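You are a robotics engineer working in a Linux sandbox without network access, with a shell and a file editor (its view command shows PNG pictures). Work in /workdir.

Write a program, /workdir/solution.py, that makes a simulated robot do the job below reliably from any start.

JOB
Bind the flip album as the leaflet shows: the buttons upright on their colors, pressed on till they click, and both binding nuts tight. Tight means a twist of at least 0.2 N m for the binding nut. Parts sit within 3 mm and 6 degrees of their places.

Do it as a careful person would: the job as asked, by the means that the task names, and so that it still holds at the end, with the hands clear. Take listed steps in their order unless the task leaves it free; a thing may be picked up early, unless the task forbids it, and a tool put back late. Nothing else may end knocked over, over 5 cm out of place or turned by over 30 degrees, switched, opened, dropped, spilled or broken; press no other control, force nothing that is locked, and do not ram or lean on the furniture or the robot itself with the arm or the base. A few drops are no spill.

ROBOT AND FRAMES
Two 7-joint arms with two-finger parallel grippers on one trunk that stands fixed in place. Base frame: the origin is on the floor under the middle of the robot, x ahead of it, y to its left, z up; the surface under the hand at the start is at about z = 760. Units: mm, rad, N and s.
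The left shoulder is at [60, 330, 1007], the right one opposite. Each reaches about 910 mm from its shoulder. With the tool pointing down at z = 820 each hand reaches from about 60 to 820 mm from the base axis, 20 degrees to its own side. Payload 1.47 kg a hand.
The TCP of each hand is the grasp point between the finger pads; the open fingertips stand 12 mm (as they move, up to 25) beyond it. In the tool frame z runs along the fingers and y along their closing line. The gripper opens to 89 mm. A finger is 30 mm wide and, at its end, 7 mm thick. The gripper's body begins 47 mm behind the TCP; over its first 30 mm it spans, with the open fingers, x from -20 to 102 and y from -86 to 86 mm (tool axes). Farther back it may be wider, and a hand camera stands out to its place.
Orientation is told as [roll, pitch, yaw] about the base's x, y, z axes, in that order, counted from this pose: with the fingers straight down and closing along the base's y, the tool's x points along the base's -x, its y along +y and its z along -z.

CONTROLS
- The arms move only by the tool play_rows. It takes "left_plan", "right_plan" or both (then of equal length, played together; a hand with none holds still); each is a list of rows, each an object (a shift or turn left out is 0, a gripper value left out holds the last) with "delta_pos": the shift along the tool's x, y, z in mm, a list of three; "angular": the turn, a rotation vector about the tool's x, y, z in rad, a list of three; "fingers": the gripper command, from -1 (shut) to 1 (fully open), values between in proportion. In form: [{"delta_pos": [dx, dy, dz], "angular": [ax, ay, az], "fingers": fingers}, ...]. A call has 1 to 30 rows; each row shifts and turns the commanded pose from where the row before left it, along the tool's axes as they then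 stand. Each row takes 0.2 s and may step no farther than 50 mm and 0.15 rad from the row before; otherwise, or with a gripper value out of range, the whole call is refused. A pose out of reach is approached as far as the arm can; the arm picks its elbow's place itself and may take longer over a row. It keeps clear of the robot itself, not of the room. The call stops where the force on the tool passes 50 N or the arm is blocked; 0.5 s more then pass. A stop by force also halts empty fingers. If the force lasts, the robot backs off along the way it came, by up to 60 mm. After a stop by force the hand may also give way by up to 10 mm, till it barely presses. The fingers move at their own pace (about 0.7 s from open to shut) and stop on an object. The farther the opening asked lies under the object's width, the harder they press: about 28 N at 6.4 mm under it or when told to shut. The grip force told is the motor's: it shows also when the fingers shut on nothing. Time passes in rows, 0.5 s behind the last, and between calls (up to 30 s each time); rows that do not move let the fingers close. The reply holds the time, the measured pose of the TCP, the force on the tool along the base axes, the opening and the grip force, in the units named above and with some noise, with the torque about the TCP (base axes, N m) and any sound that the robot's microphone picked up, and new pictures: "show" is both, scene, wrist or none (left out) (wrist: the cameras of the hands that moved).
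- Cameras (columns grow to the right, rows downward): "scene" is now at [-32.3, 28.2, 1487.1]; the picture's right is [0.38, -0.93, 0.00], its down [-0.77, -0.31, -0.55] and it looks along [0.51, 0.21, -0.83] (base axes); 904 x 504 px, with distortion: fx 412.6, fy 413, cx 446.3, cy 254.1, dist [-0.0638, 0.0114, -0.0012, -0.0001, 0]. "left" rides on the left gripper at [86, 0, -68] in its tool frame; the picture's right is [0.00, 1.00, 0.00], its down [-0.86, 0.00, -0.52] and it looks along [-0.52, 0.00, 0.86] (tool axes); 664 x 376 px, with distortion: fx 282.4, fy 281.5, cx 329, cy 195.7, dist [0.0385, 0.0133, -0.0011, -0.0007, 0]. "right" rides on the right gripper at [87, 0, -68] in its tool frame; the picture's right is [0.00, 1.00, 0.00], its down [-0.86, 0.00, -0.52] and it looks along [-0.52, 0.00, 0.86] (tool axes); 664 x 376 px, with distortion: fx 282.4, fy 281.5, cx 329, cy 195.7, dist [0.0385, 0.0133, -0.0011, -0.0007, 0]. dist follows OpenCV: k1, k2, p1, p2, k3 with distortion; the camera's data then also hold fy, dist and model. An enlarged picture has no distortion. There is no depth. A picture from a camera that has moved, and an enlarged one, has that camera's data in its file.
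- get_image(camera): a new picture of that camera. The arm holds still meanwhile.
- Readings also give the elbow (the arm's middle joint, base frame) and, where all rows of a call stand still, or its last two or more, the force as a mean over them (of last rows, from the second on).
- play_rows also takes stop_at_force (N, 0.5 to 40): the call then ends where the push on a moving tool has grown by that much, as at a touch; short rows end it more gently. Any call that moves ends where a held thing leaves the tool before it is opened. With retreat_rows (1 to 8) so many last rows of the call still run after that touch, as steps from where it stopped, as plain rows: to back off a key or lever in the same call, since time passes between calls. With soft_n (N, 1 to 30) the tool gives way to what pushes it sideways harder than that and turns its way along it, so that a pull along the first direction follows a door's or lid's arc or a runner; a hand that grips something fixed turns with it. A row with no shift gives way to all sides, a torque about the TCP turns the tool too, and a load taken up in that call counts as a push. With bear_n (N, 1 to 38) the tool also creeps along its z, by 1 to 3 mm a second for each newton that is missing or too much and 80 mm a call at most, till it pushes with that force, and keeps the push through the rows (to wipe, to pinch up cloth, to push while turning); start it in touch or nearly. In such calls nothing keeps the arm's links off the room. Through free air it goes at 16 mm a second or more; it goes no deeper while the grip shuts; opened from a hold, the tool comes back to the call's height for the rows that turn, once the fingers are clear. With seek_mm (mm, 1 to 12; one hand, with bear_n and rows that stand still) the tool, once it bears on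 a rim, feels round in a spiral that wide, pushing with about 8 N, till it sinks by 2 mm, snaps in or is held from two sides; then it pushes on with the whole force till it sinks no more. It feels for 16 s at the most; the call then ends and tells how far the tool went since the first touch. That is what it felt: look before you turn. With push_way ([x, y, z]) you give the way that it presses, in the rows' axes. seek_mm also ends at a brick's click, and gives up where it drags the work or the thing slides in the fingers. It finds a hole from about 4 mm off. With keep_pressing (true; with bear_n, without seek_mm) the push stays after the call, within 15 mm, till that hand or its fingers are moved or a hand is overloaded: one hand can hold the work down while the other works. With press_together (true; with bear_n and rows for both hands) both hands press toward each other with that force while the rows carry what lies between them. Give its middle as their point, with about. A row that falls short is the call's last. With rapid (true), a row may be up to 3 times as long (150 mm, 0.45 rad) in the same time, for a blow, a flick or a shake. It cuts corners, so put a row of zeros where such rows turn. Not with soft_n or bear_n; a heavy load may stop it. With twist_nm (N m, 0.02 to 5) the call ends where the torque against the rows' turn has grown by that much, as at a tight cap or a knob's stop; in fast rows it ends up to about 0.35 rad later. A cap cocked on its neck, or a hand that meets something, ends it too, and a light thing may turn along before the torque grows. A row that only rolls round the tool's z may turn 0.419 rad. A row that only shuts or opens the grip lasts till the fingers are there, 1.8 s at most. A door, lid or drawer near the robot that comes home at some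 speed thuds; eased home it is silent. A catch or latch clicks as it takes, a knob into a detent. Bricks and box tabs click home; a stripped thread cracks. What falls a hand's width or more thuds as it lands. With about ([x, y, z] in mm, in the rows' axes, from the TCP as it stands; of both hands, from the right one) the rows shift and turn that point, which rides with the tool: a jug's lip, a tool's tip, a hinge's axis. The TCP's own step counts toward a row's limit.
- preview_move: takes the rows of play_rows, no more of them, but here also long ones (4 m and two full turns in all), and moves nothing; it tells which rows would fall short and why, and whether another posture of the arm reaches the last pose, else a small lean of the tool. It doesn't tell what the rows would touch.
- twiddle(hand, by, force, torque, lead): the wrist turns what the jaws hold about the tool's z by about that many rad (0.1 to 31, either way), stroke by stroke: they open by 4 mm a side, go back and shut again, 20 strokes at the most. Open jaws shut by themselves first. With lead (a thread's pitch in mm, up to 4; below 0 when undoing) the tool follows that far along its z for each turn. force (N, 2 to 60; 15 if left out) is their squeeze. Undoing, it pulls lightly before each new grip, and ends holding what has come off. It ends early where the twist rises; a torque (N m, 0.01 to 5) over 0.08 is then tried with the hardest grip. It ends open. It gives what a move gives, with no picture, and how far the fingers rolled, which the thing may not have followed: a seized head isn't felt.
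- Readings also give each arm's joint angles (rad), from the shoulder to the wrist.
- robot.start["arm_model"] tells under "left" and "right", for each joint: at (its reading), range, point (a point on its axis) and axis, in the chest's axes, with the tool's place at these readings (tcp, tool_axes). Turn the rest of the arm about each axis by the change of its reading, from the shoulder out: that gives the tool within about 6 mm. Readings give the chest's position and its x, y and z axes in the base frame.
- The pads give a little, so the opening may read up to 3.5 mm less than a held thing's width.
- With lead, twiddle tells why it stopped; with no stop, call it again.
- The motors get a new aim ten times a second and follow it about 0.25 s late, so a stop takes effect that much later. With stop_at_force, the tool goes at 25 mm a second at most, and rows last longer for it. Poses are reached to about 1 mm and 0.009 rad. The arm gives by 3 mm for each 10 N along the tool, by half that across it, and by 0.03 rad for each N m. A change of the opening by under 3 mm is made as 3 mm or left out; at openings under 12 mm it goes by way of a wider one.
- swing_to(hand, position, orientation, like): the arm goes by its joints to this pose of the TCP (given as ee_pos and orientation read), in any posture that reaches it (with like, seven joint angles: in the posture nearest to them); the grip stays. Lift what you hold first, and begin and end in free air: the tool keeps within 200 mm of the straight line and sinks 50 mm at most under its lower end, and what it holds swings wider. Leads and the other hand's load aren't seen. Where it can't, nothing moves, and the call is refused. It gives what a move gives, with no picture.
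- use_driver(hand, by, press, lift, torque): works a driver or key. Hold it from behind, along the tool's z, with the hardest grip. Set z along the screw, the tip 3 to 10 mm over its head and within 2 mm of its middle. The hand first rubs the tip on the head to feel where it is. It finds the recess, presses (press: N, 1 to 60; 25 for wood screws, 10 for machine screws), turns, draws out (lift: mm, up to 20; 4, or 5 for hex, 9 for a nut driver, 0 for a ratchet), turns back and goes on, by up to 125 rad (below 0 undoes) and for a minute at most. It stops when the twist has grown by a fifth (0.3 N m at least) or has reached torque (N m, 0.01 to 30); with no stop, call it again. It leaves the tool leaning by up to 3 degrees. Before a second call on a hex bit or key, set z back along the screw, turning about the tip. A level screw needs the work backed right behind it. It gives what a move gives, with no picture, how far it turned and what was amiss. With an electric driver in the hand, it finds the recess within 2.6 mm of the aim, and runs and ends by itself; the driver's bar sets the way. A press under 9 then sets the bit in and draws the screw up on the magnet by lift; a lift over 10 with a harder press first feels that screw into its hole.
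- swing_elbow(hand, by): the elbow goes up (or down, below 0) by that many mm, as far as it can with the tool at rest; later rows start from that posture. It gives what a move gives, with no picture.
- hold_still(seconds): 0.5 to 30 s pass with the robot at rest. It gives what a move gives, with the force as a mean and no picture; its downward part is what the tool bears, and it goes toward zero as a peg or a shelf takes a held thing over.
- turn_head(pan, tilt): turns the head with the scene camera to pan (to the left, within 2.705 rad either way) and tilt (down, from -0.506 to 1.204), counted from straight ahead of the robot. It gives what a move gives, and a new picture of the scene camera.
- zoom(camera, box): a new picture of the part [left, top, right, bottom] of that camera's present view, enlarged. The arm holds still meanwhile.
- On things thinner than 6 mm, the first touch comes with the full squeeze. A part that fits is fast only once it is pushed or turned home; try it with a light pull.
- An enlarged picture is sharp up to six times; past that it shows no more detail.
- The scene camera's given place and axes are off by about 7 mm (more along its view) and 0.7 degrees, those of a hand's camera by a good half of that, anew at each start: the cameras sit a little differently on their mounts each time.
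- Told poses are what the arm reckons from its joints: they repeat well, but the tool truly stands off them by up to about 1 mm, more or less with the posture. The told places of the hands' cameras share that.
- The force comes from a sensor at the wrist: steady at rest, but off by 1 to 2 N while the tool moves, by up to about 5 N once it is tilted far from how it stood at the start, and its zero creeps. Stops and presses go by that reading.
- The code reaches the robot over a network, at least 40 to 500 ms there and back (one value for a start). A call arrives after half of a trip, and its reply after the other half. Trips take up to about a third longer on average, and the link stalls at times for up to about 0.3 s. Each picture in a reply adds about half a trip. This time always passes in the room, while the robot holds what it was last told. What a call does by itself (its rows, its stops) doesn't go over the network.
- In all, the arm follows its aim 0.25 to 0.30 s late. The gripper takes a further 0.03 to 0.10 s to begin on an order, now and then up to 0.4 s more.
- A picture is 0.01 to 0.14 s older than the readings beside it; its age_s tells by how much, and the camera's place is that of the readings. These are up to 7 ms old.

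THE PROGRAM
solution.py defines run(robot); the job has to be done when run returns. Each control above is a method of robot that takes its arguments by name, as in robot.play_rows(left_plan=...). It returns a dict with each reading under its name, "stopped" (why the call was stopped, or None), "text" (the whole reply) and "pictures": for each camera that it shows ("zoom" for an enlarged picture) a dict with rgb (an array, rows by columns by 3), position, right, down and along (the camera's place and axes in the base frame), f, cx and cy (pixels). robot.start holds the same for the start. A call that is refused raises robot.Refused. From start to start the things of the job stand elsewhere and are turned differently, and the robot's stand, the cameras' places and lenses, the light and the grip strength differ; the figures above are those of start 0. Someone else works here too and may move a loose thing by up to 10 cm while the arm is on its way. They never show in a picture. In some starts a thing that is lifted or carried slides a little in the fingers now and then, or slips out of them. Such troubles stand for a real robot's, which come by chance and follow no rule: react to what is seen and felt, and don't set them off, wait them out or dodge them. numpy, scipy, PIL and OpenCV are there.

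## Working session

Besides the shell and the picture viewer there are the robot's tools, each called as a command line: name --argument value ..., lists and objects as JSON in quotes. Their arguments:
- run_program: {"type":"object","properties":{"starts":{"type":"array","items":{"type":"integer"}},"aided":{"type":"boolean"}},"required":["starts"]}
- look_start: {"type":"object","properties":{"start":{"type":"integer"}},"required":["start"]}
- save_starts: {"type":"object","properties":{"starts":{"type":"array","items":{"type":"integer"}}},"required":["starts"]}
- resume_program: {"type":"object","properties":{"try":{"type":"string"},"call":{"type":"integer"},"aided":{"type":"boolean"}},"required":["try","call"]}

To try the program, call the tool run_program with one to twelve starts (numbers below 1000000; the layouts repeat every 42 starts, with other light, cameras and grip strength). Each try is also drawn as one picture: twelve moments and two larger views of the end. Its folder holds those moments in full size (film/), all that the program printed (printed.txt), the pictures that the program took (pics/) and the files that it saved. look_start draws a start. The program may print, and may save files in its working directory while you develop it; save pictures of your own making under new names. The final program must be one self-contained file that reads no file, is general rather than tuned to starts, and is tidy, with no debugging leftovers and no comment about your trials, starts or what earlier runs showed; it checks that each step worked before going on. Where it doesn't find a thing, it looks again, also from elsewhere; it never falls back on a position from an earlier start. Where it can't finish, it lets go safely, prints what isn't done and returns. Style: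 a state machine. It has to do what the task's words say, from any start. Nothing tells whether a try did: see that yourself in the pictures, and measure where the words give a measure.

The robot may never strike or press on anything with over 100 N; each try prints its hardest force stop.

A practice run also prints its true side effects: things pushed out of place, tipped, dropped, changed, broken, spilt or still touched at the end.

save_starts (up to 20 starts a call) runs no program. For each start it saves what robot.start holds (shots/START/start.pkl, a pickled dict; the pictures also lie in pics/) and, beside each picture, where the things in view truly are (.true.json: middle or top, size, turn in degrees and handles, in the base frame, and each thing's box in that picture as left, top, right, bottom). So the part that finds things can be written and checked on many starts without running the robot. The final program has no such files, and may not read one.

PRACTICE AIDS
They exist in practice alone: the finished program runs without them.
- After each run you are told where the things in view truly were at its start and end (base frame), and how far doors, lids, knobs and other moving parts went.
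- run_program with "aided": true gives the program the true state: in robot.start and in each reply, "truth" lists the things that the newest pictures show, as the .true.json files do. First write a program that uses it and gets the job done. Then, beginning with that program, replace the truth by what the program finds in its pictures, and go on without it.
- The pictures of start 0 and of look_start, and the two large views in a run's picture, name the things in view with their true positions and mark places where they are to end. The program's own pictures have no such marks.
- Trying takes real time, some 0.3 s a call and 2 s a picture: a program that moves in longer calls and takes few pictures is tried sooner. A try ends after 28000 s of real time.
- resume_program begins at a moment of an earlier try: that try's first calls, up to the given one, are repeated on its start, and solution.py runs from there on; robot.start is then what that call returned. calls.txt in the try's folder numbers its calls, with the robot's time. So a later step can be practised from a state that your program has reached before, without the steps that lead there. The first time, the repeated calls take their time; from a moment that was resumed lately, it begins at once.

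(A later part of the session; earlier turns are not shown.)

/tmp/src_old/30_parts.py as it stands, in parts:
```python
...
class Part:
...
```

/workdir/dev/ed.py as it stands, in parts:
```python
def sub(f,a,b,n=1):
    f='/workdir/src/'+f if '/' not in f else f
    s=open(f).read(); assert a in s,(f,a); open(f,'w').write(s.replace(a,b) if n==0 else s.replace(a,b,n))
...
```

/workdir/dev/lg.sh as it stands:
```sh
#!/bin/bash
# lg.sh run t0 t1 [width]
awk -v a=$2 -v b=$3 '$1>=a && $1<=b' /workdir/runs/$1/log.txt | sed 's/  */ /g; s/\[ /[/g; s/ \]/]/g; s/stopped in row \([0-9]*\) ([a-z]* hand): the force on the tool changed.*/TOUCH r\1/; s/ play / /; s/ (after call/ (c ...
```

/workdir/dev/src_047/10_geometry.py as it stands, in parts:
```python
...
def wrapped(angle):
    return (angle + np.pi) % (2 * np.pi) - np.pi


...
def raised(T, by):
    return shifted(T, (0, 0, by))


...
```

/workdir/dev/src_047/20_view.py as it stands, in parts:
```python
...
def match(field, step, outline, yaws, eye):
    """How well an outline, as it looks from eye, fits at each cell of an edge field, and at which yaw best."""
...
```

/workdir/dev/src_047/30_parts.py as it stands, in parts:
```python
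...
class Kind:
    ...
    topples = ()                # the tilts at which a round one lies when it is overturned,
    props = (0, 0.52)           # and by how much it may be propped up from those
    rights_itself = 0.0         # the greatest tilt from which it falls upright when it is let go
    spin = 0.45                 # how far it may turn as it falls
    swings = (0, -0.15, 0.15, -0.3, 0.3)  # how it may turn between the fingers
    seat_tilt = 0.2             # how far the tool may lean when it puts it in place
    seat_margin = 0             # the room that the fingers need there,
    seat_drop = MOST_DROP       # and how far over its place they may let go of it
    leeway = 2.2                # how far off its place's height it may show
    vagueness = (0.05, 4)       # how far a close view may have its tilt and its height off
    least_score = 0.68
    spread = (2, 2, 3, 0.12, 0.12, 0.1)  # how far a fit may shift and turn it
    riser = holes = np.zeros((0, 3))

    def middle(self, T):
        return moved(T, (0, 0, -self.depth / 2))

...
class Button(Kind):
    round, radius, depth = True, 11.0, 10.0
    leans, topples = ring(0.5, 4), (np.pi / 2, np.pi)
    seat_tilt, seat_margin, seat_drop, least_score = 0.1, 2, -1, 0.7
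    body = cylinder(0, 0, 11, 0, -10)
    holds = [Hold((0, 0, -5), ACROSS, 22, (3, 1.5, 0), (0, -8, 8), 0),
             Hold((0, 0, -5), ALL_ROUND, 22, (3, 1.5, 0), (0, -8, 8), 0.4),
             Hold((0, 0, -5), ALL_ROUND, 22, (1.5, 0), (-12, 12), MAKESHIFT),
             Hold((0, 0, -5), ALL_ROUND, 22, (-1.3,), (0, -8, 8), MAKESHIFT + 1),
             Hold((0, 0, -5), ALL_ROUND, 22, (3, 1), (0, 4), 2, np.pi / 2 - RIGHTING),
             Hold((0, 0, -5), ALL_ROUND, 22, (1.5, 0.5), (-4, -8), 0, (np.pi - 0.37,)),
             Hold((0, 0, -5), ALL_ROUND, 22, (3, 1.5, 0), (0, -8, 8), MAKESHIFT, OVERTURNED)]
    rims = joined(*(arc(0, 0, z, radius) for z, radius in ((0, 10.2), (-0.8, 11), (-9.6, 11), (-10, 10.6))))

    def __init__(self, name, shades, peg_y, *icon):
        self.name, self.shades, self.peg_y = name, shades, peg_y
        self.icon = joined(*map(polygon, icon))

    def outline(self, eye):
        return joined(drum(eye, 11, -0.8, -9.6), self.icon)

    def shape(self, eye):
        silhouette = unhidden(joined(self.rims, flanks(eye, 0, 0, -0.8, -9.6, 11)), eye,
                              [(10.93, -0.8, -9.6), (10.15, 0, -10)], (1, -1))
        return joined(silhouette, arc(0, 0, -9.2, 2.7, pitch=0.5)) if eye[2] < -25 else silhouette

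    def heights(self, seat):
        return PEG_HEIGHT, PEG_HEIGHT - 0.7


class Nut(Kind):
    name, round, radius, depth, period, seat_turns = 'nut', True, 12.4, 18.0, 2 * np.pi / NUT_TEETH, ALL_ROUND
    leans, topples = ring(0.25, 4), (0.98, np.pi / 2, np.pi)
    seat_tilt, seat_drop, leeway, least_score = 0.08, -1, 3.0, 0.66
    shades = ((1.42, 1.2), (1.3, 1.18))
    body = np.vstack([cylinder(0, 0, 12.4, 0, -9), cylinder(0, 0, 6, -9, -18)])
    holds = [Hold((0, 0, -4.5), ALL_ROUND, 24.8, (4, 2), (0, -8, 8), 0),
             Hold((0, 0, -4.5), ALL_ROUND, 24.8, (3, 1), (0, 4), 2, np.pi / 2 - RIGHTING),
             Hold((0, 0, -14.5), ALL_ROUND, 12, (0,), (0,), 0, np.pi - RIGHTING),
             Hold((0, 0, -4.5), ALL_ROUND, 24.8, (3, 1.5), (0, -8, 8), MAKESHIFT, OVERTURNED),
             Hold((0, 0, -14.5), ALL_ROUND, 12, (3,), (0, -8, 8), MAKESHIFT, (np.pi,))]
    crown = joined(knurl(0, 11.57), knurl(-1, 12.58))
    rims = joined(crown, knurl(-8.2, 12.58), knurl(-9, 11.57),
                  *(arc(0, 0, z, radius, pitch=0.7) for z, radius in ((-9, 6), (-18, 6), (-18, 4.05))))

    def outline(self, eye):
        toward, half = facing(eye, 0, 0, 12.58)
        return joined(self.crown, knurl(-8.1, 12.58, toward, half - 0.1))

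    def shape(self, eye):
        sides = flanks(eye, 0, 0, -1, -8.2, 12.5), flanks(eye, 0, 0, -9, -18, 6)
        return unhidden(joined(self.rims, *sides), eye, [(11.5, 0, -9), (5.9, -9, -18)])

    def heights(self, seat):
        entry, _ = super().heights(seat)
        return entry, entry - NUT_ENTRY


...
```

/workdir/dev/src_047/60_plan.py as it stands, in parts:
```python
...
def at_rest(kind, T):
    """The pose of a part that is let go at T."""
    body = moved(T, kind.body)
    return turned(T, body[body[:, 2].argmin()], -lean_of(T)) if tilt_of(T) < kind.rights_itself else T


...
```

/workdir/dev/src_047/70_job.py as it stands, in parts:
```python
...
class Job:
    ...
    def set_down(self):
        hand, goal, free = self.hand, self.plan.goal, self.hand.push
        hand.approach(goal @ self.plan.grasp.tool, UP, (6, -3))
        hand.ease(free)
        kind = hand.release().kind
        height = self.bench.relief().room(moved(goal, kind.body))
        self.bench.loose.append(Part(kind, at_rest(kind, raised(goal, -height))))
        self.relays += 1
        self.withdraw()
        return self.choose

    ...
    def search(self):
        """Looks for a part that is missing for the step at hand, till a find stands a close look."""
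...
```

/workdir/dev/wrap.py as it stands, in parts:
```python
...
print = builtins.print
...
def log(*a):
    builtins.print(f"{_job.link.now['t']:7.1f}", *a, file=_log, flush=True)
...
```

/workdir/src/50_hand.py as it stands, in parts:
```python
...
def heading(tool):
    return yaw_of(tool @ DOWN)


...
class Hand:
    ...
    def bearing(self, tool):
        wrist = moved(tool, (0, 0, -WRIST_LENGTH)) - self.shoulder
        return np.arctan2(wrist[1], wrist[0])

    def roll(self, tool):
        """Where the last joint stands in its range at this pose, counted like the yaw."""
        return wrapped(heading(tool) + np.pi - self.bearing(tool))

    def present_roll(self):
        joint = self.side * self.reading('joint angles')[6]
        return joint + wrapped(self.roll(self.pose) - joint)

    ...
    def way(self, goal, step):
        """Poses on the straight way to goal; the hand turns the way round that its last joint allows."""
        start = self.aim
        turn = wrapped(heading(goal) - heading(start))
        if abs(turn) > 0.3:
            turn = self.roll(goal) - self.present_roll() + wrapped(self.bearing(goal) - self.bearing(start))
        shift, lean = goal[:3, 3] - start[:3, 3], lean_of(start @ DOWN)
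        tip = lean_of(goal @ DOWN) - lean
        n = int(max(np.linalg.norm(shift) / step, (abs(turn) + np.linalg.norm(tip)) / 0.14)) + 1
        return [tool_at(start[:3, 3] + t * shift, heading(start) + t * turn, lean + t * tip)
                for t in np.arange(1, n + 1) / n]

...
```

View /workdir/runs/053_start85/film.png

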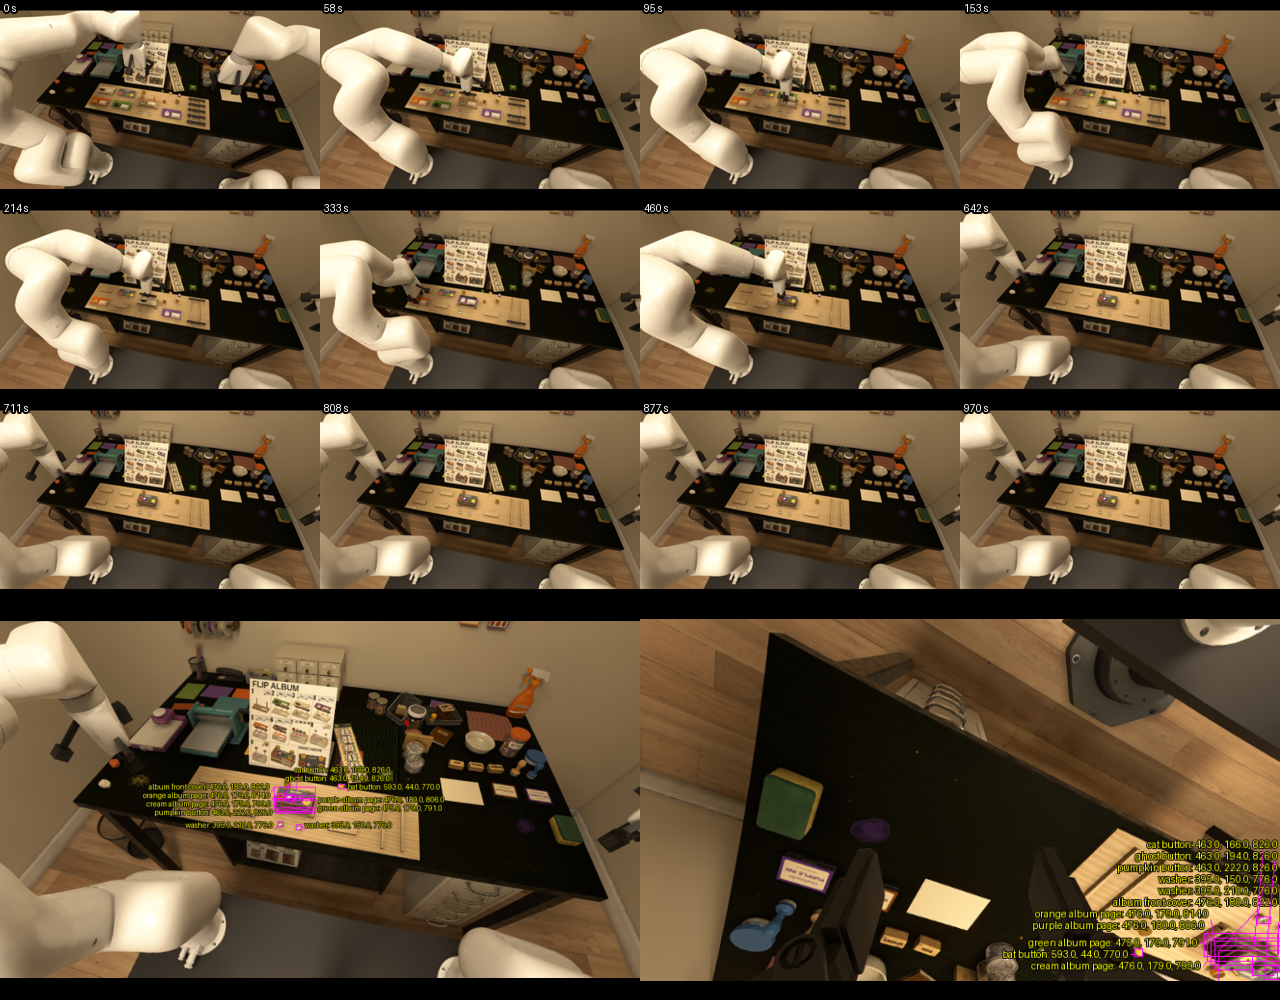

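```bash
cd /workdir; PYTHONPATH=dev python - <<'E'
from ed import *
sub('50_hand.py',"""        turn = wrapped(heading(goal) - heading(start))
        if abs(turn) > 0.3:
            turn = self.roll(goal) - self.present_roll() + wrapped(self.bearing(goal) - self.bearing(start))
""","""        turn, sweep = wrapped(heading(goal) - heading(start)), wrapped(self.bearing(goal) - self.bearing(start))
        if abs(turn - sweep) > 0.3:
            turn = self.roll(goal) - self.present_roll() + sweep
""")
E
python dev/sum.py 053 600 | sed -n '5,8p'
f(){ awk -v a=$2 -v b=$3 '$1>=a && $1<=b' runs/$1/log.txt | grep -v ' c[0-9]* \|CHOOSE\|RECOVER\|mark#\|album shift' | sed 's/ G \[.*tool/ tool/' | cut -c1-200; }
f 053_start88 520 700
```

```text
start88 ['1431.0 END 18'] 6 89.0/1: the green page slipped out of the fingers |543.5/11: the fingers did not get hold of the ghost button |554.1/11: the ghost button is not where it was seen |604.6/11: the fingers did not get hold of the ghost button |636.6/11: the fingers met something over the ghost button |1201.7/17: the nut slipped out of the fingers
start89 ['1413.9 END 18'] 1 953.8/15: the washer is not in its place
start90 ['1215.5 END 18'] 0 
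start91 ['1393.2 END 18'] 2 1148.6/17: the fingers met something over the nut |1171.5/17: the fingers met something over the nut
  521.6    measure#62 pumpkin button 0.93 shift [-0.48 -1.18  0.56] turn [-0.27  0.2  -0.15] [462.12 271.71 832.09] yaw 0.3 lean [-0.3  0.2] | err [ 0.11 -0.32  1.09] true yaw -90.0 tilt 0
  521.6    plan ghost button left RELAY gap 12 w 22 tool [596.07 252.21 790.14] yaw -178.9 lean [  0.7 -34.4] goal [554.88 199.96 777.32] yaw -179.8 lean [0. 0.] cpu 1.7
  521.6 LOOK step 11 (after call 293)
  527.9    measure#63 ghost button 0.97 shift [0.2  1.5  0.45] tilt 0 [603.76 253.83 770.5 ] yaw 91.1 lean [0.3 0.2] | err [-0.26  1.86  0.5 ] true yaw 1.0 tilt 0
  527.9    plan ghost button left RELAY gap 12 w 22 tool [596.2  253.67 790.04] yaw -178.9 lean [  0.7 -34.4] goal [554.88 199.96 777.32] yaw -179.8 lean [0. 0.] cpu 1.5
  527.9 PICK step 11 (after call 295)
  543.5 !! SETBACK the fingers did not get hold of the ghost button
  545.1    plan ghost button left RELAY gap 12 w 22 tool [596.2  253.67 790.04] yaw -178.9 lean [  0.7 -34.4] goal [554.88 199.96 777.32] yaw -179.8 lean [0. 0.] cpu 1.4
  545.1 LOOK step 11 (after call 302)
  548.5    measure#64 ghost button 0.24 shift [-5.39  9.59 12.35] tilt 102 [603.16 263.84 776.3 ] yaw 4.9 lean [ -8.8 101.2] | err [-20.72 -54.58  12.3 ] true yaw -22.0 tilt 0
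  554.1    measure#65 ghost button 0.38 shift [-9.84  9.19  9.88] tilt 84 [598.8  263.05 775.39] yaw 0.3 lean [-0.6 83.6] | err [-25.17 -54.99   9.83] true yaw -22.0 tilt 0
  554.1 !! SETBACK the ghost button is not where it was seen
  554.1 SEARCH step 11 (after call 306)
  562.4    sightings#66 1 of 2 missing ['ghost button']
  562.4        ghost button 0.99 [144.81  88.62   2.44] yaw 68.2 lean [-0.1  0.5] tilt 1
  570.5    measure#68 ghost button 0.99 shift [0.04 0.49 0.63] tilt 0 [618.78 318.56 770.53] yaw 68.4 lean [-0.2  0.1] | err [-0.23  0.54  0.53] true yaw -22.0 tilt 0
  570.5 LOOK step 11 (after call 310)
  579.7    measure#69 ghost button 0.99 shift [-0.49 -0.09  0.86] tilt 0 [618.32 318.68 770.83] yaw 68.5 lean [-0.2  0.2] | err [-0.69  0.66  0.83] true yaw -22.0 tilt 0
  579.7    plan ghost button left RELAY gap 6 w 22 tool [615.39 311.23 792.06] yaw 68.5 lean [0. 0.] goal [554.88 199.96 776.  ] yaw 60.2 lean [0. 0.] cpu 1.8
  579.7 PICK step 11 (after call 312)
  604.6 !! SETBACK the fingers did not get hold of the ghost button
  606.2    plan ghost button left RELAY gap 6 w 22 tool [615.39 311.23 792.06] yaw 68.5 lean [0. 0.] goal [554.88 199.96 776.  ] yaw 60.2 lean [0. 0.] cpu 1.9
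  606.2 LOOK step 11 (after call 320)
  610.4    measure#70 ghost button 0.99 shift [-4.37  1.17 -0.27] tilt 0 [613.98 319.87 770.57] yaw 73.8 lean [-0.2  0.3] | err [-0.05 -0.15  0.57] true yaw -16.0 tilt 0
  610.4    plan ghost button left BIND gap 12 w 22 tool [619.3  316.64 788.06] yaw -31.2 lean [-2.4 -3.9] goal [462.82 244.88 831.53] yaw 0.4 lean [0. 0.] cpu 0.1
  610.4 PICK step 11 (after call 322)
  636.6 !! SETBACK the fingers met something over the ghost button
  638.3    plan ghost button left RELAY gap 6 w 22 tool [611.82 317.8  790.14] yaw -136.2 lean [ 17.8 -18.6] goal [554.88 199.96 776.  ] yaw 30.2 lean [0. 0.] cpu 1.4
  638.3 LOOK step 11 (after call 328)
  643.7    measure#71 ghost button 1.00 shift [0.41 1.1  0.32] tilt 0 [614.37 320.96 770.88] yaw 73.9 lean [ 0.1 -0.2] | err [0.39 0.97 0.88] true yaw -16.0 tilt 0
  643.7    plan ghost button left RELAY gap 6 w 22 tool [608.83 315.58 790.2 ] yaw -136.1 lean [ 23.8 -24.8] goal [554.88 199.96 777.32] yaw 120.2 lean [0. 0.] cpu 1.3
  643.7 PICK step 11 (after call 330)
  660.6 CARRY step 11 (after call 336)
  663.9 SET_DOWN step 11 (after call 337)
  672.3    plan ghost button left DRAG gap 0 w 10.0 tool [566.88 199.96 800.81] yaw 45.0 lean [0. 0.] goal [554.88 234.96 776.  ] yaw 120.2 lean [0. 0.] cpu 1.7
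  672.3 LOOK step 11 (after call 341)
  682.7    measure#72 ghost button 0.95 shift [-0.22  0.52  0.59] tilt 0 [554.67 200.48 776.59] yaw 120.2 lean [-0.1  0.1] | err [-0.34  0.47  0.59] true yaw 30.0 tilt 0
  682.7    plan ghost button left DRAG gap 0 w 10.0 tool [566.81 200.61 800.9 ] yaw 45.0 lean [0. 0.] goal [554.81 235.61 776.  ] yaw 120.2 lean [0. 0.] cpu 1.6
  682.7 DRAG step 11 (after call 344)
  697.4    plan ghost button left RELAY gap 6 w 22 tool [558.83 228.7  792.92] yaw 120.2 lean [0. 0.] goal [554.88 199.96 776.  ] yaw 120.2 lean [0. 0.] cpu 1.4
  697.4 LOOK step 11 (after call 349)
```

```bash
cd /workdir; dev/lg.sh 053_start89 915 960 200; echo; dev/lg.sh 053_start91 1125 1200 230 | grep -v 'CHOOSE\|RECOVER'
```

```text
 917.7 c490 l 14 [626. 44.9 933.1] [-0. -0. 2.89] F [0.1 -0.3 0.] w 69.7 0.0 q [0.7 0.6 -0.3 1.3 0.2 1.3 0.1] 
 917.7 measure#93 washer 0.81 shift [1.35 -0.6 2.31] turn [-0.52 -1.3 -0.01] [646.85 39.43 825.81] yaw -0.1 lean [-0.5 -1.3] | err [0.89 -0.59 1.01] true yaw -6.0 tilt 0
 917.7 PUSH step 15 (c 491)
 921.5 c492 l 12 [645.1 40.2 868.1] [0. 0. 1.56] F [-0.3 -0.1 0.] w 9.2 0.1 q [0.5 0.7 -0.1 1.3 0. 1.1 -1.1] 
 923.9 c493 l 9 8.0 [645.5 40.1 851.8] [0. 0. 1.57] F [-0.4 0.2 -0.2] w 9.2 0.1 
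 926.3 c494 l 9 8.0 [645.6 40.1 849.6] [-0.01 -0. 1.58] F [-1.7 0.6 4.6] w 9.5 0.1 
 927.8 c495 l 4 [645.5 40.3 875.1] [-0.01 -0. 1.58] F [-0.2 0.4 0.2] w 9.2 0.0 
 927.8 CHECK step 15 (c 495)
 929.4 c496 l 5 [645. 60.2 933.4] [0. 0. 1.58] F [-0.2 -0.4 -0.1] w 70.3 0.1 
 929.4 measure#94 washer 0.84 shift [0.07 -1.21 2.59] turn [-1.07 -0.71 -0.03] [645.56 38.82 826.09] yaw -0.1 lean [-1.1 -0.7] | err [-0.41 -1.21 1.29] true yaw -6.0 tilt 0
 933.0 c498 l 14 [625.4 39.7 933.4] [0.01 0. -3.14] F [-0.3 0. -0.4] w 70.3 0.0 q [0.7 0.6 -0.3 1.3 0.2 1.2 0.4] 
 933.0 measure#95 washer 0.83 shift [1.46 -0.33 2.33] turn [-0.26 -1.15 -0.01] [646.96 39.71 825.83] yaw -0.1 lean [-0.3 -1.2] | err [1. -0.3 1.03] true yaw -6.0 tilt 0
 936.6 c500 l 14 [645.6 60.2 933.2] [0. 0. 1.57] F [-0.3 -0.3 0.2] w 70.3 0.1 q [0.5 0.6 -0. 1.2 0. 1.3 -1.1] 
 936.6 measure#96 washer 0.84 shift [0.17 -1.2 2.36] turn [-0.94 -0.93 -0.03] [645.67 38.83 825.86] yaw -0.1 lean [-0.9 -0.9] | err [-0.3 -1.2 1.06] true yaw -6.0 tilt 0
 936.6 PUSH step 15 (c 501)
 938.8 c502 l 5 [646.1 39.5 869.5] [0. 0. 1.57] F [0. -0.6 0.4] w 8.7 0.0 
 941.0 c503 l 8 8.0 [645.8 39.8 852.] [0. 0. 1.57] F [-0.3 -0.1 0.2] w 8.7 0.1 
 943.4 c504 l 9 8.0 [646.3 39.5 849.6] [0. 0. 1.57] F [-1.5 0.7 5.8] w 9.2 0.4 
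 944.9 c505 l 4 [645.1 40.3 874.5] [0. 0. 1.57] F [-0.1 -0.4 -0.3] w 8.7 0.0 
 944.9 CHECK step 15 (c 505)
 946.5 c506 l 5 [645.8 59.9 933.4] [0. 0. 1.57] F [-0.3 -0.2 -0.1] w 70.0 0.1 
 946.5 measure#97 washer 0.84 shift [0.24 -1.2 2.38] turn [-0.93 -0.6 -0.03] [645.74 38.83 825.88] yaw -0.1 lean [-0.9 -0.6] | err [-0.24 -1.2 1.08] true yaw -6.0 tilt 0
 950.2 c508 l 14 [626. 39.2 933.2] [0. 0. 3.14] F [-0.1 -0.4 0.] w 70.0 0.0 q [0.7 0.6 -0.3 1.3 0.2 1.3 0.4] 
 950.2 measure#98 washer 0.82 shift [1.35 -0.48 2.33] turn [-0.33 -1.09 -0.02] [646.84 39.56 825.83] yaw -0.1 lean [-0.3 -1.1] | err [0.88 -0.46 1.03] true yaw -6.0 tilt 0
 953.8 c510 l 14 [645.5 60. 933.1] [-0. 0. 1.57] F [-0.6 -0.1 0.3] w 70.0 0.1 q [0.5 0.6 -0. 1.2 0. 1.3 -1.2] 
 953.8 measure#99 washer 0.84 shift [0.11 -1.03 2.44] turn [-1.04 -0.55 -0.03] [645.61 39. 825.94] yaw -0.1 lean [-1. -0.6] | err [-0.37 -1.03 1.14] true yaw -6.0 tilt 0
 953.8 !! SETBACK the washer is not in its place
 953.8 RECOVER step 15 (c 511)
 953.8 SEARCH step 15 (c 511)
 959.6 c512 l 25 [645.8 20. 956.7] [0. -0. -1.57] F [-0.2 -0.4 0.2] w 70.0 0.1 q [0.8 0.8 -0.5 1. 0.4 1.4 1.9] 
 959.6 sightings#100 1 of 2 missing ['washer']
 959.6 washer 0.80 [20.91 -39.05 57.39] yaw -0.0 lean [2.2 -0.5] tilt 2

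 1126.0 c501 r 2 [595.3 21. 874.1] [0. -0. 2.65] F [1.1 -0.6 -0.3] w 36.4 0.1 Tz -0.01 
 1126.0 CHECK step 16 (c 501)
 1128.0 c502 r 6 [577.8 30.4 951.7] [-0. 0. 2.64] F [0.9 -0.1 -0.5] w 69.6 0.1 Tz -0.01 
 1128.0 measure#91 nut 0.95 shift [-0.63 0.19 1.55] turn [0.03 -0.07 2.56] [594.95 20.84 843.58] yaw 2.4 lean [0. -0.1] 
 1128.0 plan nut left BIND gap 6 w 24.8 G [-6.82 6.82 15.65] yaw -45.0 lean [-3.2 -3.2] tool [696.8 340.87 793.76] yaw -37.0 lean [-2.8 -3.7] goal [595.34 -59.36 842.02] yaw -30.2 lean [0. 0.] cpu 0.1
 1128.0 LOOK step 17 (c 503)
 1135.1 c504 r 28 [326.6 -537.9 1061.7] [-0. 0. 1.37] F [0.8 -0.5 -0.3] w 69.6 0.0 q [0. -0.6 -0.5 2.2 -0.3 1.4 1.4] Tz -0.01 
 1136.3 c505 swin r 0 [330.2 -540.1 1060.5] [-0. 0. 1.37] F [0.7 -0.2 0.1] w 69.6 0.1 Tz -0.01 
 1142.0 c506 l 24 [698.6 323.3 889.1] [0.12 -0.16 -0.66] F [-1. 0.5 -0.4] w 70.0 0.0 q [0.1 0.5 -0.1 1.7 0. 0.8 2.5] Tz -0.03 
 1142.0 measure#92 nut 0.91 shift [-0.61 0.43 0.37] tilt 1 [703.97 335.51 778.48] yaw 9.5 lean [-0.1 0.5] 
 1142.0 plan nut left BIND gap 12 w 24.8 G [-6.82 6.82 15.65] yaw -45.0 lean [-3.2 -3.2] tool [696.43 340.98 793.58] yaw -35.5 lean [-2.7 -3.7] goal [595.34 -59.36 842.2] yaw -30.2 lean [0. 0.] cpu 0.0
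 1142.0 PICK step 17 (c 507)
 1146.2 c508 l 5 [696.6 341.7 851.7] [-0. -0.08 -0.62] F [-0.6 0.2 -0.2] w 36.8 0.2 Tz -0.01 
 1148.6 c509 l 9 3.0 [696.7 341.3 827.4] [-0. -0.08 -0.62] F [-1.3 0.2 0.2] w 36.8 0.2 Tz -0.02 TOUCH r8
 1148.6 !! SETBACK the fingers met something over the nut
 1150.1 c510 l 3 [696.7 341.2 847.9] [-0. -0.08 -0.62] F [-0.9 0.3 -0.8] w 36.8 0.1 Tz -0.01 
 1150.1 LOOK step 17 (c 510)
 1152.2 c511 l 4 [697.9 323.6 889.1] [0.12 -0.16 -0.63] F [-0.9 0.3 -0.4] w 70.0 0.0 Tz -0.03 
 1152.2 measure#93 nut 0.90 shift [-0.4 0.03 0.95] tilt 0 [703.94 335.43 778.88] yaw 9.5 lean [-0.2 0.5] 
 1152.2 plan nut left BIND gap 6 w 24.8 G [0. 0. 16.35] yaw 45.0 lean [0. 0.] tool [704.38 335.25 794.47] yaw 54.5 lean [0. 0.] goal [595.34 -59.36 842.2] yaw -120.2 lean [0. 0.] cpu 0.1
 1152.2 LOOK step 17 (c 512)
 1162.5 c513 l 30 [695.5 345.9 888.5] [-0.04 0.01 1.87] F [-0.7 0.4 -0.2] w 70.0 0.2 q [-0.4 0.7 0.6 1.4 -0.4 1.1 -1.1] Tz -0.02 
 1165.0 c514 l 8 [701. 351.3 888.6] [0. -0. 0.95] F [-0.5 0.3 -0.6] w 70.0 0.0 Tz -0.01 
 1165.0 measure#94 nut 0.82 shift [-0.57 -0.45 0.71] tilt 1 [703.92 334.78 778.82] yaw 9.5 lean [0.1 0.7] 
 1165.0 plan nut left BIND gap 6 w 24.8 G [0. 0. 18.35] yaw 45.0 lean [0. 0.] tool [704.17 335.05 796.37] yaw 54.5 lean [0. 0.] goal [595.34 -59.36 842.2] yaw -120.2 lean [0. 0.] cpu 0.1
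 1165.0 PICK step 17 (c 515)
 1168.8 c516 l 5 [680. 334.5 839.5] [0. -0. 0.95] F [-0.5 0.7 -0.3] w 30.8 0.1 Tz -0.02 
 1171.5 c517 l 13 3.0 [693.8 335.3 827.9] [0. -0.01 0.95] F [-1.3 1.3 1.7] w 30.8 0.0 q [-0.5 0.8 0.7 1.4 -0.6 1.1 -1.9] Tz 0.01 TOUCH r10
 1171.5 !! SETBACK the fingers met something over the nut
 1172.9 c518 l 3 [693.8 335. 848.8] [0. -0. 0.95] F [-0.9 0.7 -0.8] w 30.8 0.0 Tz -0.02 
 1172.9 LOOK step 17 (c 518)
 1175.0 c519 l 4 [698.8 350.9 888.3] [0. -0. 0.95] F [-0.5 0.4 -0.6] w 70.0 0.1 Tz -0.01 
 1175.0 measure#95 nut 0.84 shift [-0.29 -0.62 1.23] tilt 1 [703.99 334.41 779.24] yaw 9.7 lean [0.1 0.7] 
 1175.0 plan nut left BIND gap 12 w 24.8 G [-9.47 2.54 17.64] yaw 165.0 lean [-1.2 -4.4] tool [694.23 335.32 796.88] yaw 174.7 lean [-0.4 -4.6] goal [595.34 -59.36 842.2] yaw 104.8 lean [0. 0.] cpu 0.0
 1175.0 PICK step 17 (c 520)
 1183.1 c521 l 18 [667.3 335.7 826.5] [0.01 0.07 3.05] F [-0.7 0.5 -0.2] w 36.8 0.1 q [-0.3 0.6 0.3 1.7 -0.2 0.8 0.] Tz -0.02 
 1189.9 c522 l 30 3.0 [694.9 335.4 819.3] [0.01 0.07 3.04] F [-0.7 0.3 -0.2] w 36.8 0.1 q [-0.3 0.7 0.3 1.6 -0.2 0.9 0.] Tz -0.02 
 1192.3 c523 l 8 3.0 [695. 336.1 809.5] [0.01 0.07 3.04] F [-0.7 0.4 -0.4] w 36.8 0.0 Tz -0.02 
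 1194.7 c524 l 8 3.0 [694.6 335.8 797.3] [-0. 0.08 3.04] F [-0.5 0.6 -0.5] w 36.8 0.1 Tz -0.03 
 1195.9 c525 l 1 [694.5 335.7 797.2] [-0. 0.08 3.04] F [-0.6 0.6 -0.3] w 24.8 21.9 Tz -0.03 
 1197.3 c526 l 3 [693.9 335.6 808.9] [-0. 0.08 3.04] F [-0.4 0.5 -0.9] w 24.8 21.9 Tz -0.03 
 1197.3 CARRY step 17 (c 526)
```

```bash
cd /workdir; cat > dev/chk.py <<'E'
import re,glob,sys,numpy as np,collections
D=collections.defaultdict(list)
for f in sum((glob.glob(f'runs/{p}*/log.txt') for p in sys.argv[1:]),[]):
    L=open(f).read().split('\n'); st=None; first=False
    for l in L:
        m=re.match(r'\s*[\d.]+ ([A-Z_]+) step (\d+)',l)
        if m:
            prev,st=st,m[1]; first=st=='CHECK'; step=int(m[2]); continue
        m=re.search(r'measure#\d+ (.*?) ([\d.]+) shift \[([^\]]*)\] turn \[([^\]]*)\]',l)
        if m and first:
            first=False; s=np.array(m[3].split(),float); t=np.array(m[4].split(),float)
            k=m[1].split()[-1]
            if np.hypot(*s[:2])<4 and float(m[2])>0.6: D[k].append((s[2],np.hypot(*s[:2]),np.hypot(*t[:2]),float(m[2]),f,step))
for k,v in D.items():
    a=np.array([r[:4] for r in v]); print(k,len(v),'z',np.round(np.percentile(a[:,0],[0,1,10,50,90,97,99,100]),1),'xy',np.round(np.percentile(a[:,1],[50,99]),1),'tilt',np.round(np.percentile(a[:,2],[50,99]),1),'score',np.round(np.percentile(a[:,3],[1,10,50]),2))
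    print('   ',[(round(r[0],1),r[4][5:-8],r[5]) for r in sorted(v,key=lambda r:-r[0])[:6]])
E
python dev/chk.py 03[6-9] 04 053
```

```text
spacer 270 z [-2.4 -1.8 -0.8 -0.   0.8  1.3  3.  18.1] xy [0.8 2.1] tilt [0.5 2.9] score [0.7  0.78 0.83]
    [(np.float64(18.1), '040_start7', 6), (np.float64(5.9), '041_start56', 6), (np.float64(3.2), '053_start89', 6), (np.float64(3.0), '042_start5', 6), (np.float64(2.5), '053_start89', 2), (np.float64(1.9), '038_start7', 0)]
page 214 z [-0.2  0.   0.4  0.9  1.4  1.6  1.8  2. ] xy [0.7 1.6] tilt [0.5 1.8] score [0.77 0.8  0.88]
    [(np.float64(2.0), '038_start13', 3), (np.float64(1.9), '039_start46', 3), (np.float64(1.8), '039_start50', 3), (np.float64(1.7), '038_start10', 3), (np.float64(1.7), '042_start17', 3), (np.float64(1.6), '053_start89', 3)]
cover 34 z [0.5 0.5 0.7 1.1 1.4 1.5 1.6 1.6] xy [0.7 1.3] tilt [0.2 0.5] score [0.88 0.89 0.92]
    [(np.float64(1.6), '053_start89', 9), (np.float64(1.5), '040_start51', 9), (np.float64(1.5), '040_start50', 9), (np.float64(1.4), '053_start85', 9), (np.float64(1.4), '053_start91', 9), (np.float64(1.3), '038_start44', 9)]
button 176 z [-0.2 -0.2 -0.1  0.3  0.8  1.1  1.2  1.2] xy [0.7 1.8] tilt [0.4 0.9] score [0.87 0.92 0.93]
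    [(np.float64(1.2), '053_start89', 11), (np.float64(1.2), '038_start43', 12), (np.float64(1.2), '038_start43', 12), (np.float64(1.2), '038_start15', 10), (np.float64(1.1), '044_start48', 11), (np.float64(1.1), '040_start50', 12)]
washer 59 z [0.3 0.6 1.  1.5 2.2 2.4 3.  3.5] xy [0.7 1.6] tilt [ 0.5 13.6] score [0.76 0.83 0.85]
    [(np.float64(3.5), '040_start53', 14), (np.float64(2.6), '053_start89', 15), (np.float64(2.4), '053_start89', 15), (np.float64(2.3), '038_start10', 15), (np.float64(2.3), '053_start89', 15), (np.float64(2.2), '038_start10', 15)]
nut 48 z [0.4 0.5 1.1 1.5 2.2 2.4 2.5 2.5] xy [0.6 1.3] tilt [0.3 0.8] score [0.78 0.84 0.88]
    [(np.float64(2.5), '053_start89', 16), (np.float64(2.4), '053_start90', 16), (np.float64(2.3), '053_start84', 16), (np.float64(2.3), '040_start50', 17), (np.float64(2.3), '038_start13', 16), (np.float64(2.2), '053_start90', 17)]
```

```bash
cd /workdir; PYTHONPATH=dev python - <<'E'
from ed import *
sub('30_parts.py',"    leeway = 2.2                # how far","    leeway = 3.6                # how far")
sub('30_parts.py',"    seat_tilt, seat_margin, seat_drop, least_score = 0.1, 2, -1, 0.7\n","    seat_tilt, seat_margin, seat_drop, leeway, least_score = 0.1, 2, -1, 2.2, 0.7\n")
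sub('30_parts.py',"    seat_tilt, seat_drop, leeway, least_score = 0.08, -1, 3.0, 0.66\n","    seat_tilt, seat_drop, least_score = 0.08, -1, 0.66\n")
sub('70_job.py',"""        self.bench.loose.append(Part(kind, at_rest(kind, raised(goal, -height))))
        self.relays += 1
""","""        self.bench.loose.append(Part(kind, at_rest(kind, raised(goal, -height))))
        self.relays, self.shunned = self.relays + 1, []
""")
E
grep -n 'slipped' runs/053*/log.txt | cut -c1-120; f(){ awk -v a=$2 -v b=$3 '$1>=a && $1<=b' runs/$1/log.txt | grep -v ' c[0-9]* \|CHOOSE\|RECOVER\|mark#\|album shift' | sed 's/ G \[.*tool/ tool/' | cut -c1-200; }
f 053_start87 760 900
```

```text
runs/053_start84/log.txt:691: 1102.3 !! SETBACK the nut slipped out of the fingers
runs/053_start85/log.txt:285:  314.8 !! SETBACK the orange page slipped out of the fingers
runs/053_start87/log.txt:645:  773.9 !! SETBACK the nut slipped out of the fingers
runs/053_start87/log.txt:667:  811.1 !! SETBACK the nut slipped out of the fingers
runs/053_start88/log.txt:73:   89.0 !! SETBACK the green page slipped out of the fingers
runs/053_start88/log.txt:817: 1201.7 !! SETBACK the nut slipped out of the fingers
  773.9 !! SETBACK the nut slipped out of the fingers
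  773.9 SEARCH step 16 (after call 431)
  782.1    sightings#88 0 of 2 missing ['nut']
  789.2    sightings#90 1 of 2 missing ['nut']
  789.2        nut 0.79 [81.36  0.2  18.81] yaw -6.0 lean [ 8.9 -1.6] tilt 9
  791.4    measure#92 nut 0.85 shift [ 0.14 -1.19 -1.16] tilt 0 [506.47 230.03 783.51] yaw -7.4 lean [ 0.1 -0.2] 
  791.4    plan nut left BIND gap 12 w 24.8 tool [506.47 229.9  800.24] yaw 22.6 lean [0. 0.] goal [445.32 269.89 841.73] yaw -74.9 lean [0. 0.] cpu 0.0
  791.4 PICK step 16 (after call 438)
  807.1 CARRY step 16 (after call 444)
  811.1 !! SETBACK the nut slipped out of the fingers
  812.2 SEARCH step 16 (after call 446)
  815.0    sightings#93 1 of 2 missing ['nut']
  815.0        nut 0.74 [61.43 10.65 15.5 ] yaw 1.2 lean [10.6  3. ] tilt 11
  817.2    measure#95 nut 0.87 shift [ 0.68 -1.5  -0.82] tilt 0 [486.39 239.7  783.99] yaw 0.5 lean [-0.1 -0. ] 
  817.2    plan nut left BIND gap 12 w 24.8 tool [486.39 239.73 800.23] yaw 15.5 lean [0. 0.] goal [445.32 269.89 841.73] yaw -59.9 lean [0. 0.] cpu 0.0
  817.2 PICK step 16 (after call 450)
  832.2 CARRY step 16 (after call 456)
  841.7 ALIGN step 16 (after call 458)
  841.7    measure#96 nut 0.88 shift [ 0.05 -0.05 -0.52] turn [ 0.31 -0.21  0.11] [463.42 260.08 861.05] yaw -60.1 lean [ 0.3 -0.5] 
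  841.7 INSERT step 16 (after call 461)
  849.9 START_NUT step 16 (after call 465)
  859.6 TIGHTEN step 16 (after call 468)
```

```bash
cd /workdir; dev/lg.sh 053_start87 745 813 230 | grep -v 'CHOOSE\|RECOVER'; echo; dev/lg.sh 053_start84 1080 1104 230 | grep -v 'CHOOSE\|RECOVER';  echo; dev/lg.sh 053_start88 1180 1203 230 | grep -v 'CHOOSE\|RECOVER'
```

```text
 745.3 c417 l 3 [448. 188.9 851.9] [-0.02 -0.09 2.88] F [0.3 0.7 -0.2] w 16.8 17.9 
 746.5 c418 l 3 3.0 [447.7 189.6 850.2] [-0.02 -0.09 2.88] F [0.4 0.2 0.] w 16.8 18.7 
 746.5 SLIDE step 15 (c 418)
 749.2 c419 l 8 4.0 [448.7 189.1 847.1] [-0.02 -0.09 2.88] F [-0.6 0.7 1.4] w 16.8 18.6 TOUCH r8
 749.2 LET_GO step 15 (c 419)
 750.6 c420 l 1 [448. 188.6 847.1] [-0.02 -0.09 2.88] F [1. 0.4 1.7] w 20.8 0.3 
 752.2 c421 l 4 [448.2 189.5 877.4] [-0.02 -0.09 2.88] F [0.5 0.6 -0.1] w 20.8 0.0 
 752.2 CHECK step 15 (c 421)
 754.0 c422 l 5 [425.9 194.7 933.3] [0. -0. 2.88] F [0.7 0.9 0.] w 69.5 0.1 
 754.0 measure#86 washer 0.87 shift [-0.27 0.13 1.13] turn [0.13 0.39 -0.01] [445.21 190.02 824.86] yaw 0.1 lean [0.1 0.4] | err [0.2 0.02 0.06] true yaw 68.0 tilt 0
 754.0 plan nut left BIND gap 12 w 24.8 G [0. 0. 16.35] yaw 15.0 lean [0. 0.] tool [507.01 229.63 800.41] yaw 19.7 lean [0. 0.] goal [445.32 269.89 841.73] yaw -59.9 lean [0. 0.] cpu 0.1
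 754.0 LOOK step 16 (c 423)
 759.4 c424 l 21 [525.4 236.3 893.2] [0. 0. 0.35] F [0.2 0.6 -0.3] w 69.5 0.0 q [0.4 0.1 -0.2 2.1 0. 0.9 -2.6] Tz 0.0 
 759.4 measure#87 nut 0.79 shift [-0.09 0.63 -0.64] tilt 0 [506.87 230.27 783.41] yaw 7.5 lean [-0.1 -0.3] 
 759.4 plan nut left BIND gap 12 w 24.8 G [0. 0. 16.35] yaw 15.0 lean [0. 0.] tool [506.64 230.18 800.45] yaw 22.5 lean [0. 0.] goal [445.32 269.89 841.73] yaw -59.9 lean [0. 0.] cpu 0.0
 759.4 PICK step 16 (c 425)
 763.3 c426 l 5 [506.2 230. 829.3] [0. 0.01 0.39] F [0.7 0.2 0.] w 36.4 0.0 Tz 0.0 
 765.8 c427 l 9 3.0 [506.6 230.4 821.1] [0. 0.01 0.39] F [0.6 0.7 -0.1] w 36.4 0.0 Tz 0.0 
 768.7 c428 l 9 3.0 [506.6 230.1 810.7] [-0. 0. 0.39] F [0.4 0.6 -0.3] w 36.4 0.0 Tz 0.01 
 771.2 c429 l 9 3.0 [506.9 230.2 800.2] [0. 0. 0.39] F [0.3 0.4 -0.2] w 36.4 0.2 Tz 0.01 
 772.5 c430 l 1 [507.2 230.2 799.2] [0. 0. 0.39] F [0.7 0.7 0.] w 24.8 18.3 Tz 0.02 
 773.9 c431 l 3 [506.8 230.4 812.3] [-0. 0. 0.39] F [-0.1 1. -0.3] w 17.9 0.1 Tz 0.0 stopped in row 3 (left hand): the held thing left the tool; the commanded pose is now the measured one
 773.9 !! SETBACK the nut slipped out of the fingers
 773.9 SEARCH step 16 (c 431)
 780.6 c432 l 30 [487.1 211.8 947.3] [0.01 0. -1.99] F [0.4 0.5 0.1] w 69.9 0.0 q [0.5 -0.1 -0.2 2.2 -0. 1. 1.4] Tz 0.0 
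 782.1 c433 l 4 [484.6 210.3 956.] [0. 0. -1.57] F [0.7 0.5 -0.4] w 69.9 0.1 Tz 0.01 
 782.1 sightings#88 0 of 2 missing ['nut']
 789.2 c435 l 25 [484.6 250.5 955.6] [0. 0.01 1.57] F [0.5 0.4 -0.1] w 69.9 0.0 q [0.6 -0.1 -0.4 2.2 -0.1 1.1 -1.3] Tz -0.01 
 789.2 sightings#90 1 of 2 missing ['nut']
 789.2 nut 0.79 [81.36 0.2 18.81] yaw -6.0 lean [8.9 -1.6] tilt 9
 791.4 c437 l 5 [505.8 251.5 896.1] [-0. 0. 1.57] F [1. 0.4 0.] w 69.9 0.0 Tz 0.01 
 791.4 measure#92 nut 0.85 shift [0.14 -1.19 -1.16] tilt 0 [506.47 230.03 783.51] yaw -7.4 lean [0.1 -0.2] 
 791.4 plan nut left BIND gap 12 w 24.8 G [0. 0. 16.35] yaw 30.0 lean [0. 0.] tool [506.47 229.9 800.24] yaw 22.6 lean [0. 0.] goal [445.32 269.89 841.73] yaw -74.9 lean [0. 0.] cpu 0.0
 791.4 PICK step 16 (c 438)
 796.3 c439 l 11 [506.5 229.7 829.5] [0. -0. 0.4] F [0.4 0.3 0.3] w 36.8 0.1 q [0.6 0.2 -0.3 2.3 0.1 0.7 -2.6] Tz 0.0 
 798.8 c440 l 9 3.0 [506.1 229.5 821.8] [0. -0. 0.4] F [0.9 0.3 -0.1] w 36.8 0.1 Tz 0.0 
 801.3 c441 l 9 3.0 [506.2 229.1 811.4] [0. -0. 0.4] F [0.8 0.4 -0.4] w 36.8 0.1 Tz 0.0 
 804.0 c442 l 9 3.0 [506.3 229.8 799.6] [0. -0. 0.4] F [0.9 0.6 0.1] w 36.8 0.1 Tz 0.0 
 805.8 c443 l 1 [506.5 229.6 800.6] [0. -0. 0.39] F [-0.2 0.3 2.7] w 24.8 18.2 Tz 0.0 
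 807.1 c444 l 3 [506.6 230. 811.5] [0. -0. 0.39] F [0.9 0.2 -0.6] w 24.8 18.2 Tz 0.0 
 807.1 CARRY step 16 (c 444)
 811.1 c445 l 30 [483.3 241.2 855.1] [-0. 0. 2.57] F [1.1 0.3 -0.1] w 17.9 0.2 q [0.7 0. -0.5 2.3 0. 0.8 -0.4] Tz 0.0 stopped in row 17 (left hand): the held thing left the tool; the commanded pose is now the measured one
 811.1 !! SETBACK the nut slipped out of the fingers
 812.2 c446 l 2 [483.1 241.1 866.3] [-0. 0. 2.57] F [0.7 0.4 -0.2] w 17.9 0.1 Tz 0.0 
 812.2 SEARCH step 16 (c 446)

 1082.1 c463 l 11 [371. 297.9 888.4] [-0. 0. 0.55] F [-0.2 -1.9 0.5] w 69.7 0.1 q [0.2 -0.4 -0.1 2.7 -0. 0.9 -2.5] Tz -0.02 
 1082.1 measure#91 nut 0.84 shift [-0.72 -0.02 0.39] tilt 1 [352.6 286.78 778.42] yaw 3.2 lean [0.2 0.6] 
 1082.1 plan nut left BIND gap 12 w 24.8 G [0. 0. 16.35] yaw 15.0 lean [0. 0.] tool [352.69 286.83 794.49] yaw 18.2 lean [0. 0.] goal [495.7 138.53 841.04] yaw -75.1 lean [0. 0.] cpu 0.0
 1082.1 PICK step 17 (c 464)
 1086.7 c465 l 5 [352.2 287.5 824.5] [0.01 0. 0.32] F [0.2 -1.8 0.5] w 36.4 0.0 Tz -0.01 
 1089.5 c466 l 9 3.0 [352.6 287.6 817.1] [0.01 0. 0.32] F [0.1 -2.1 0.5] w 36.4 0.1 Tz -0.02 
 1092.1 c467 l 8 3.0 [353. 287.6 806.2] [-0. 0. 0.32] F [0.1 -1.9 0.6] w 36.4 0.1 Tz -0.04 
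 1094.8 c468 l 9 3.0 [353. 287.4 794.2] [-0. 0. 0.32] F [0. -1.7 0.7] w 36.4 0.0 Tz -0.02 
 1096.8 c469 l 1 [352.9 287.3 794.3] [-0. 0. 0.32] F [-0.2 -1.7 0.6] w 24.8 16.9 Tz -0.02 
 1098.4 c470 l 3 [352.8 287.4 806.6] [-0. 0. 0.32] F [0.1 -2. 0.] w 24.8 17.1 Tz -0.01 
 1098.4 CARRY step 17 (c 470)
 1102.3 c471 l 30 [408.9 232.6 841.1] [0. -0. 2.13] F [0.2 -1.9 0.6] w 17.3 0.0 q [0.1 -0.1 0.2 2.6 0. 0.7 -0.8] Tz -0.02 stopped in row 15 (left hand): the held thing left the tool; the commanded pose is now the measured one
 1102.3 !! SETBACK the nut slipped out of the fingers
 1102.3 SEARCH step 17 (c 471)

 1184.8 c538 l 18 [536.2 43.4 893.5] [0. 0. -0.08] F [0.3 -0.5 -0.9] w 69.5 0.0 q [0.2 0.4 0.3 1.8 -0.1 1. -2.6] Tz 0.0 
 1184.8 measure#104 nut 0.94 shift [-0.48 0.99 0.49] tilt 0 [517.09 46.7 784.54] yaw -5.5 lean [-0.1 -0.1] 
 1184.8 plan nut left BIND gap 12 w 24.8 G [0. 0. 16.35] yaw 0.0 lean [0. 0.] tool [517.28 46.69 800.39] yaw -5.5 lean [0. 0.] goal [495.85 190.77 842.66] yaw -44.7 lean [0. 0.] cpu 0.0
 1184.8 PICK step 17 (c 539)
 1188.9 c540 l 5 [517.3 46.8 830.3] [-0. 0. -0.1] F [0.6 -1.4 -0.8] w 36.5 0.0 Tz -0.01 
 1191.5 c541 l 9 3.0 [516.8 46.7 822.1] [-0. 0. -0.1] F [0.6 -1.8 -0.9] w 36.5 0.1 Tz -0.02 
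 1194.1 c542 l 9 3.0 [517. 46.6 811.8] [-0. 0. -0.1] F [0.4 -1.6 -0.7] w 36.5 0.1 Tz -0.01 
 1196.7 c543 l 9 3.0 [516.6 46.8 800.9] [0.01 0.01 -0.09] F [0. -1.6 -0.5] w 36.5 0.0 Tz -0.02 
 1198.7 c544 l 1 [516.6 46.8 800.8] [0.01 0.01 -0.09] F [-0.1 -1.7 -0.6] w 24.7 20.1 Tz -0.02 
 1200.1 c545 l 3 [516.3 47.2 812.4] [0. 0.01 -0.09] F [-0.1 -1.9 -0.9] w 24.7 20.4 Tz -0.02 
 1200.1 CARRY step 17 (c 545)
 1201.7 c546 l 30 [515.3 59.1 826.1] [0. 0. 0.41] F [0.1 -1.6 -0.7] w 17.5 0.1 q [0.3 0.4 0.3 2. -0.1 0.8 -2.1] Tz -0.02 stopped in row 5 (left hand): the held thing left the tool; the commanded pose is now the measured one
 1201.7 !! SETBACK the nut slipped out of the fingers
 1201.7 SEARCH step 17 (c 546)
```

```bash
cd /workdir; for f in runs/0[2-5]*/log.txt; do grep -q DROP $f || grep -H 'slipped' $f; done | sed 's/runs.//; s/.log.txt//; s/!! SETBACK the//; s/slipped.*//' | awk '{printf "%s |", $0} END {print ""}' | tr -s ' '
```

```text
024_start0: 479.8 ghost button |026_start13: 613.1 ghost button |028_start7: 101.3 green page |028_start7: 301.8 purple page |028_start7: 722.4 bat button |033_start13: 846.3 nut |033_start13: 1126.0 nut |034_start18: 192.3 cream page |038_start13: 786.2 cat button |038_start13: 1114.8 nut |038_start18: 1028.1 nut |038_start43: 430.7 spacer |038_start43: 1491.3 nut |038_start7: 71.2 spacer |043_start9: 191.6 cream page |053_start84: 1102.3 nut |053_start85: 314.8 orange page |053_start87: 773.9 nut |053_start87: 811.1 nut |053_start88: 89.0 green page |053_start88: 1201.7 nut |
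```

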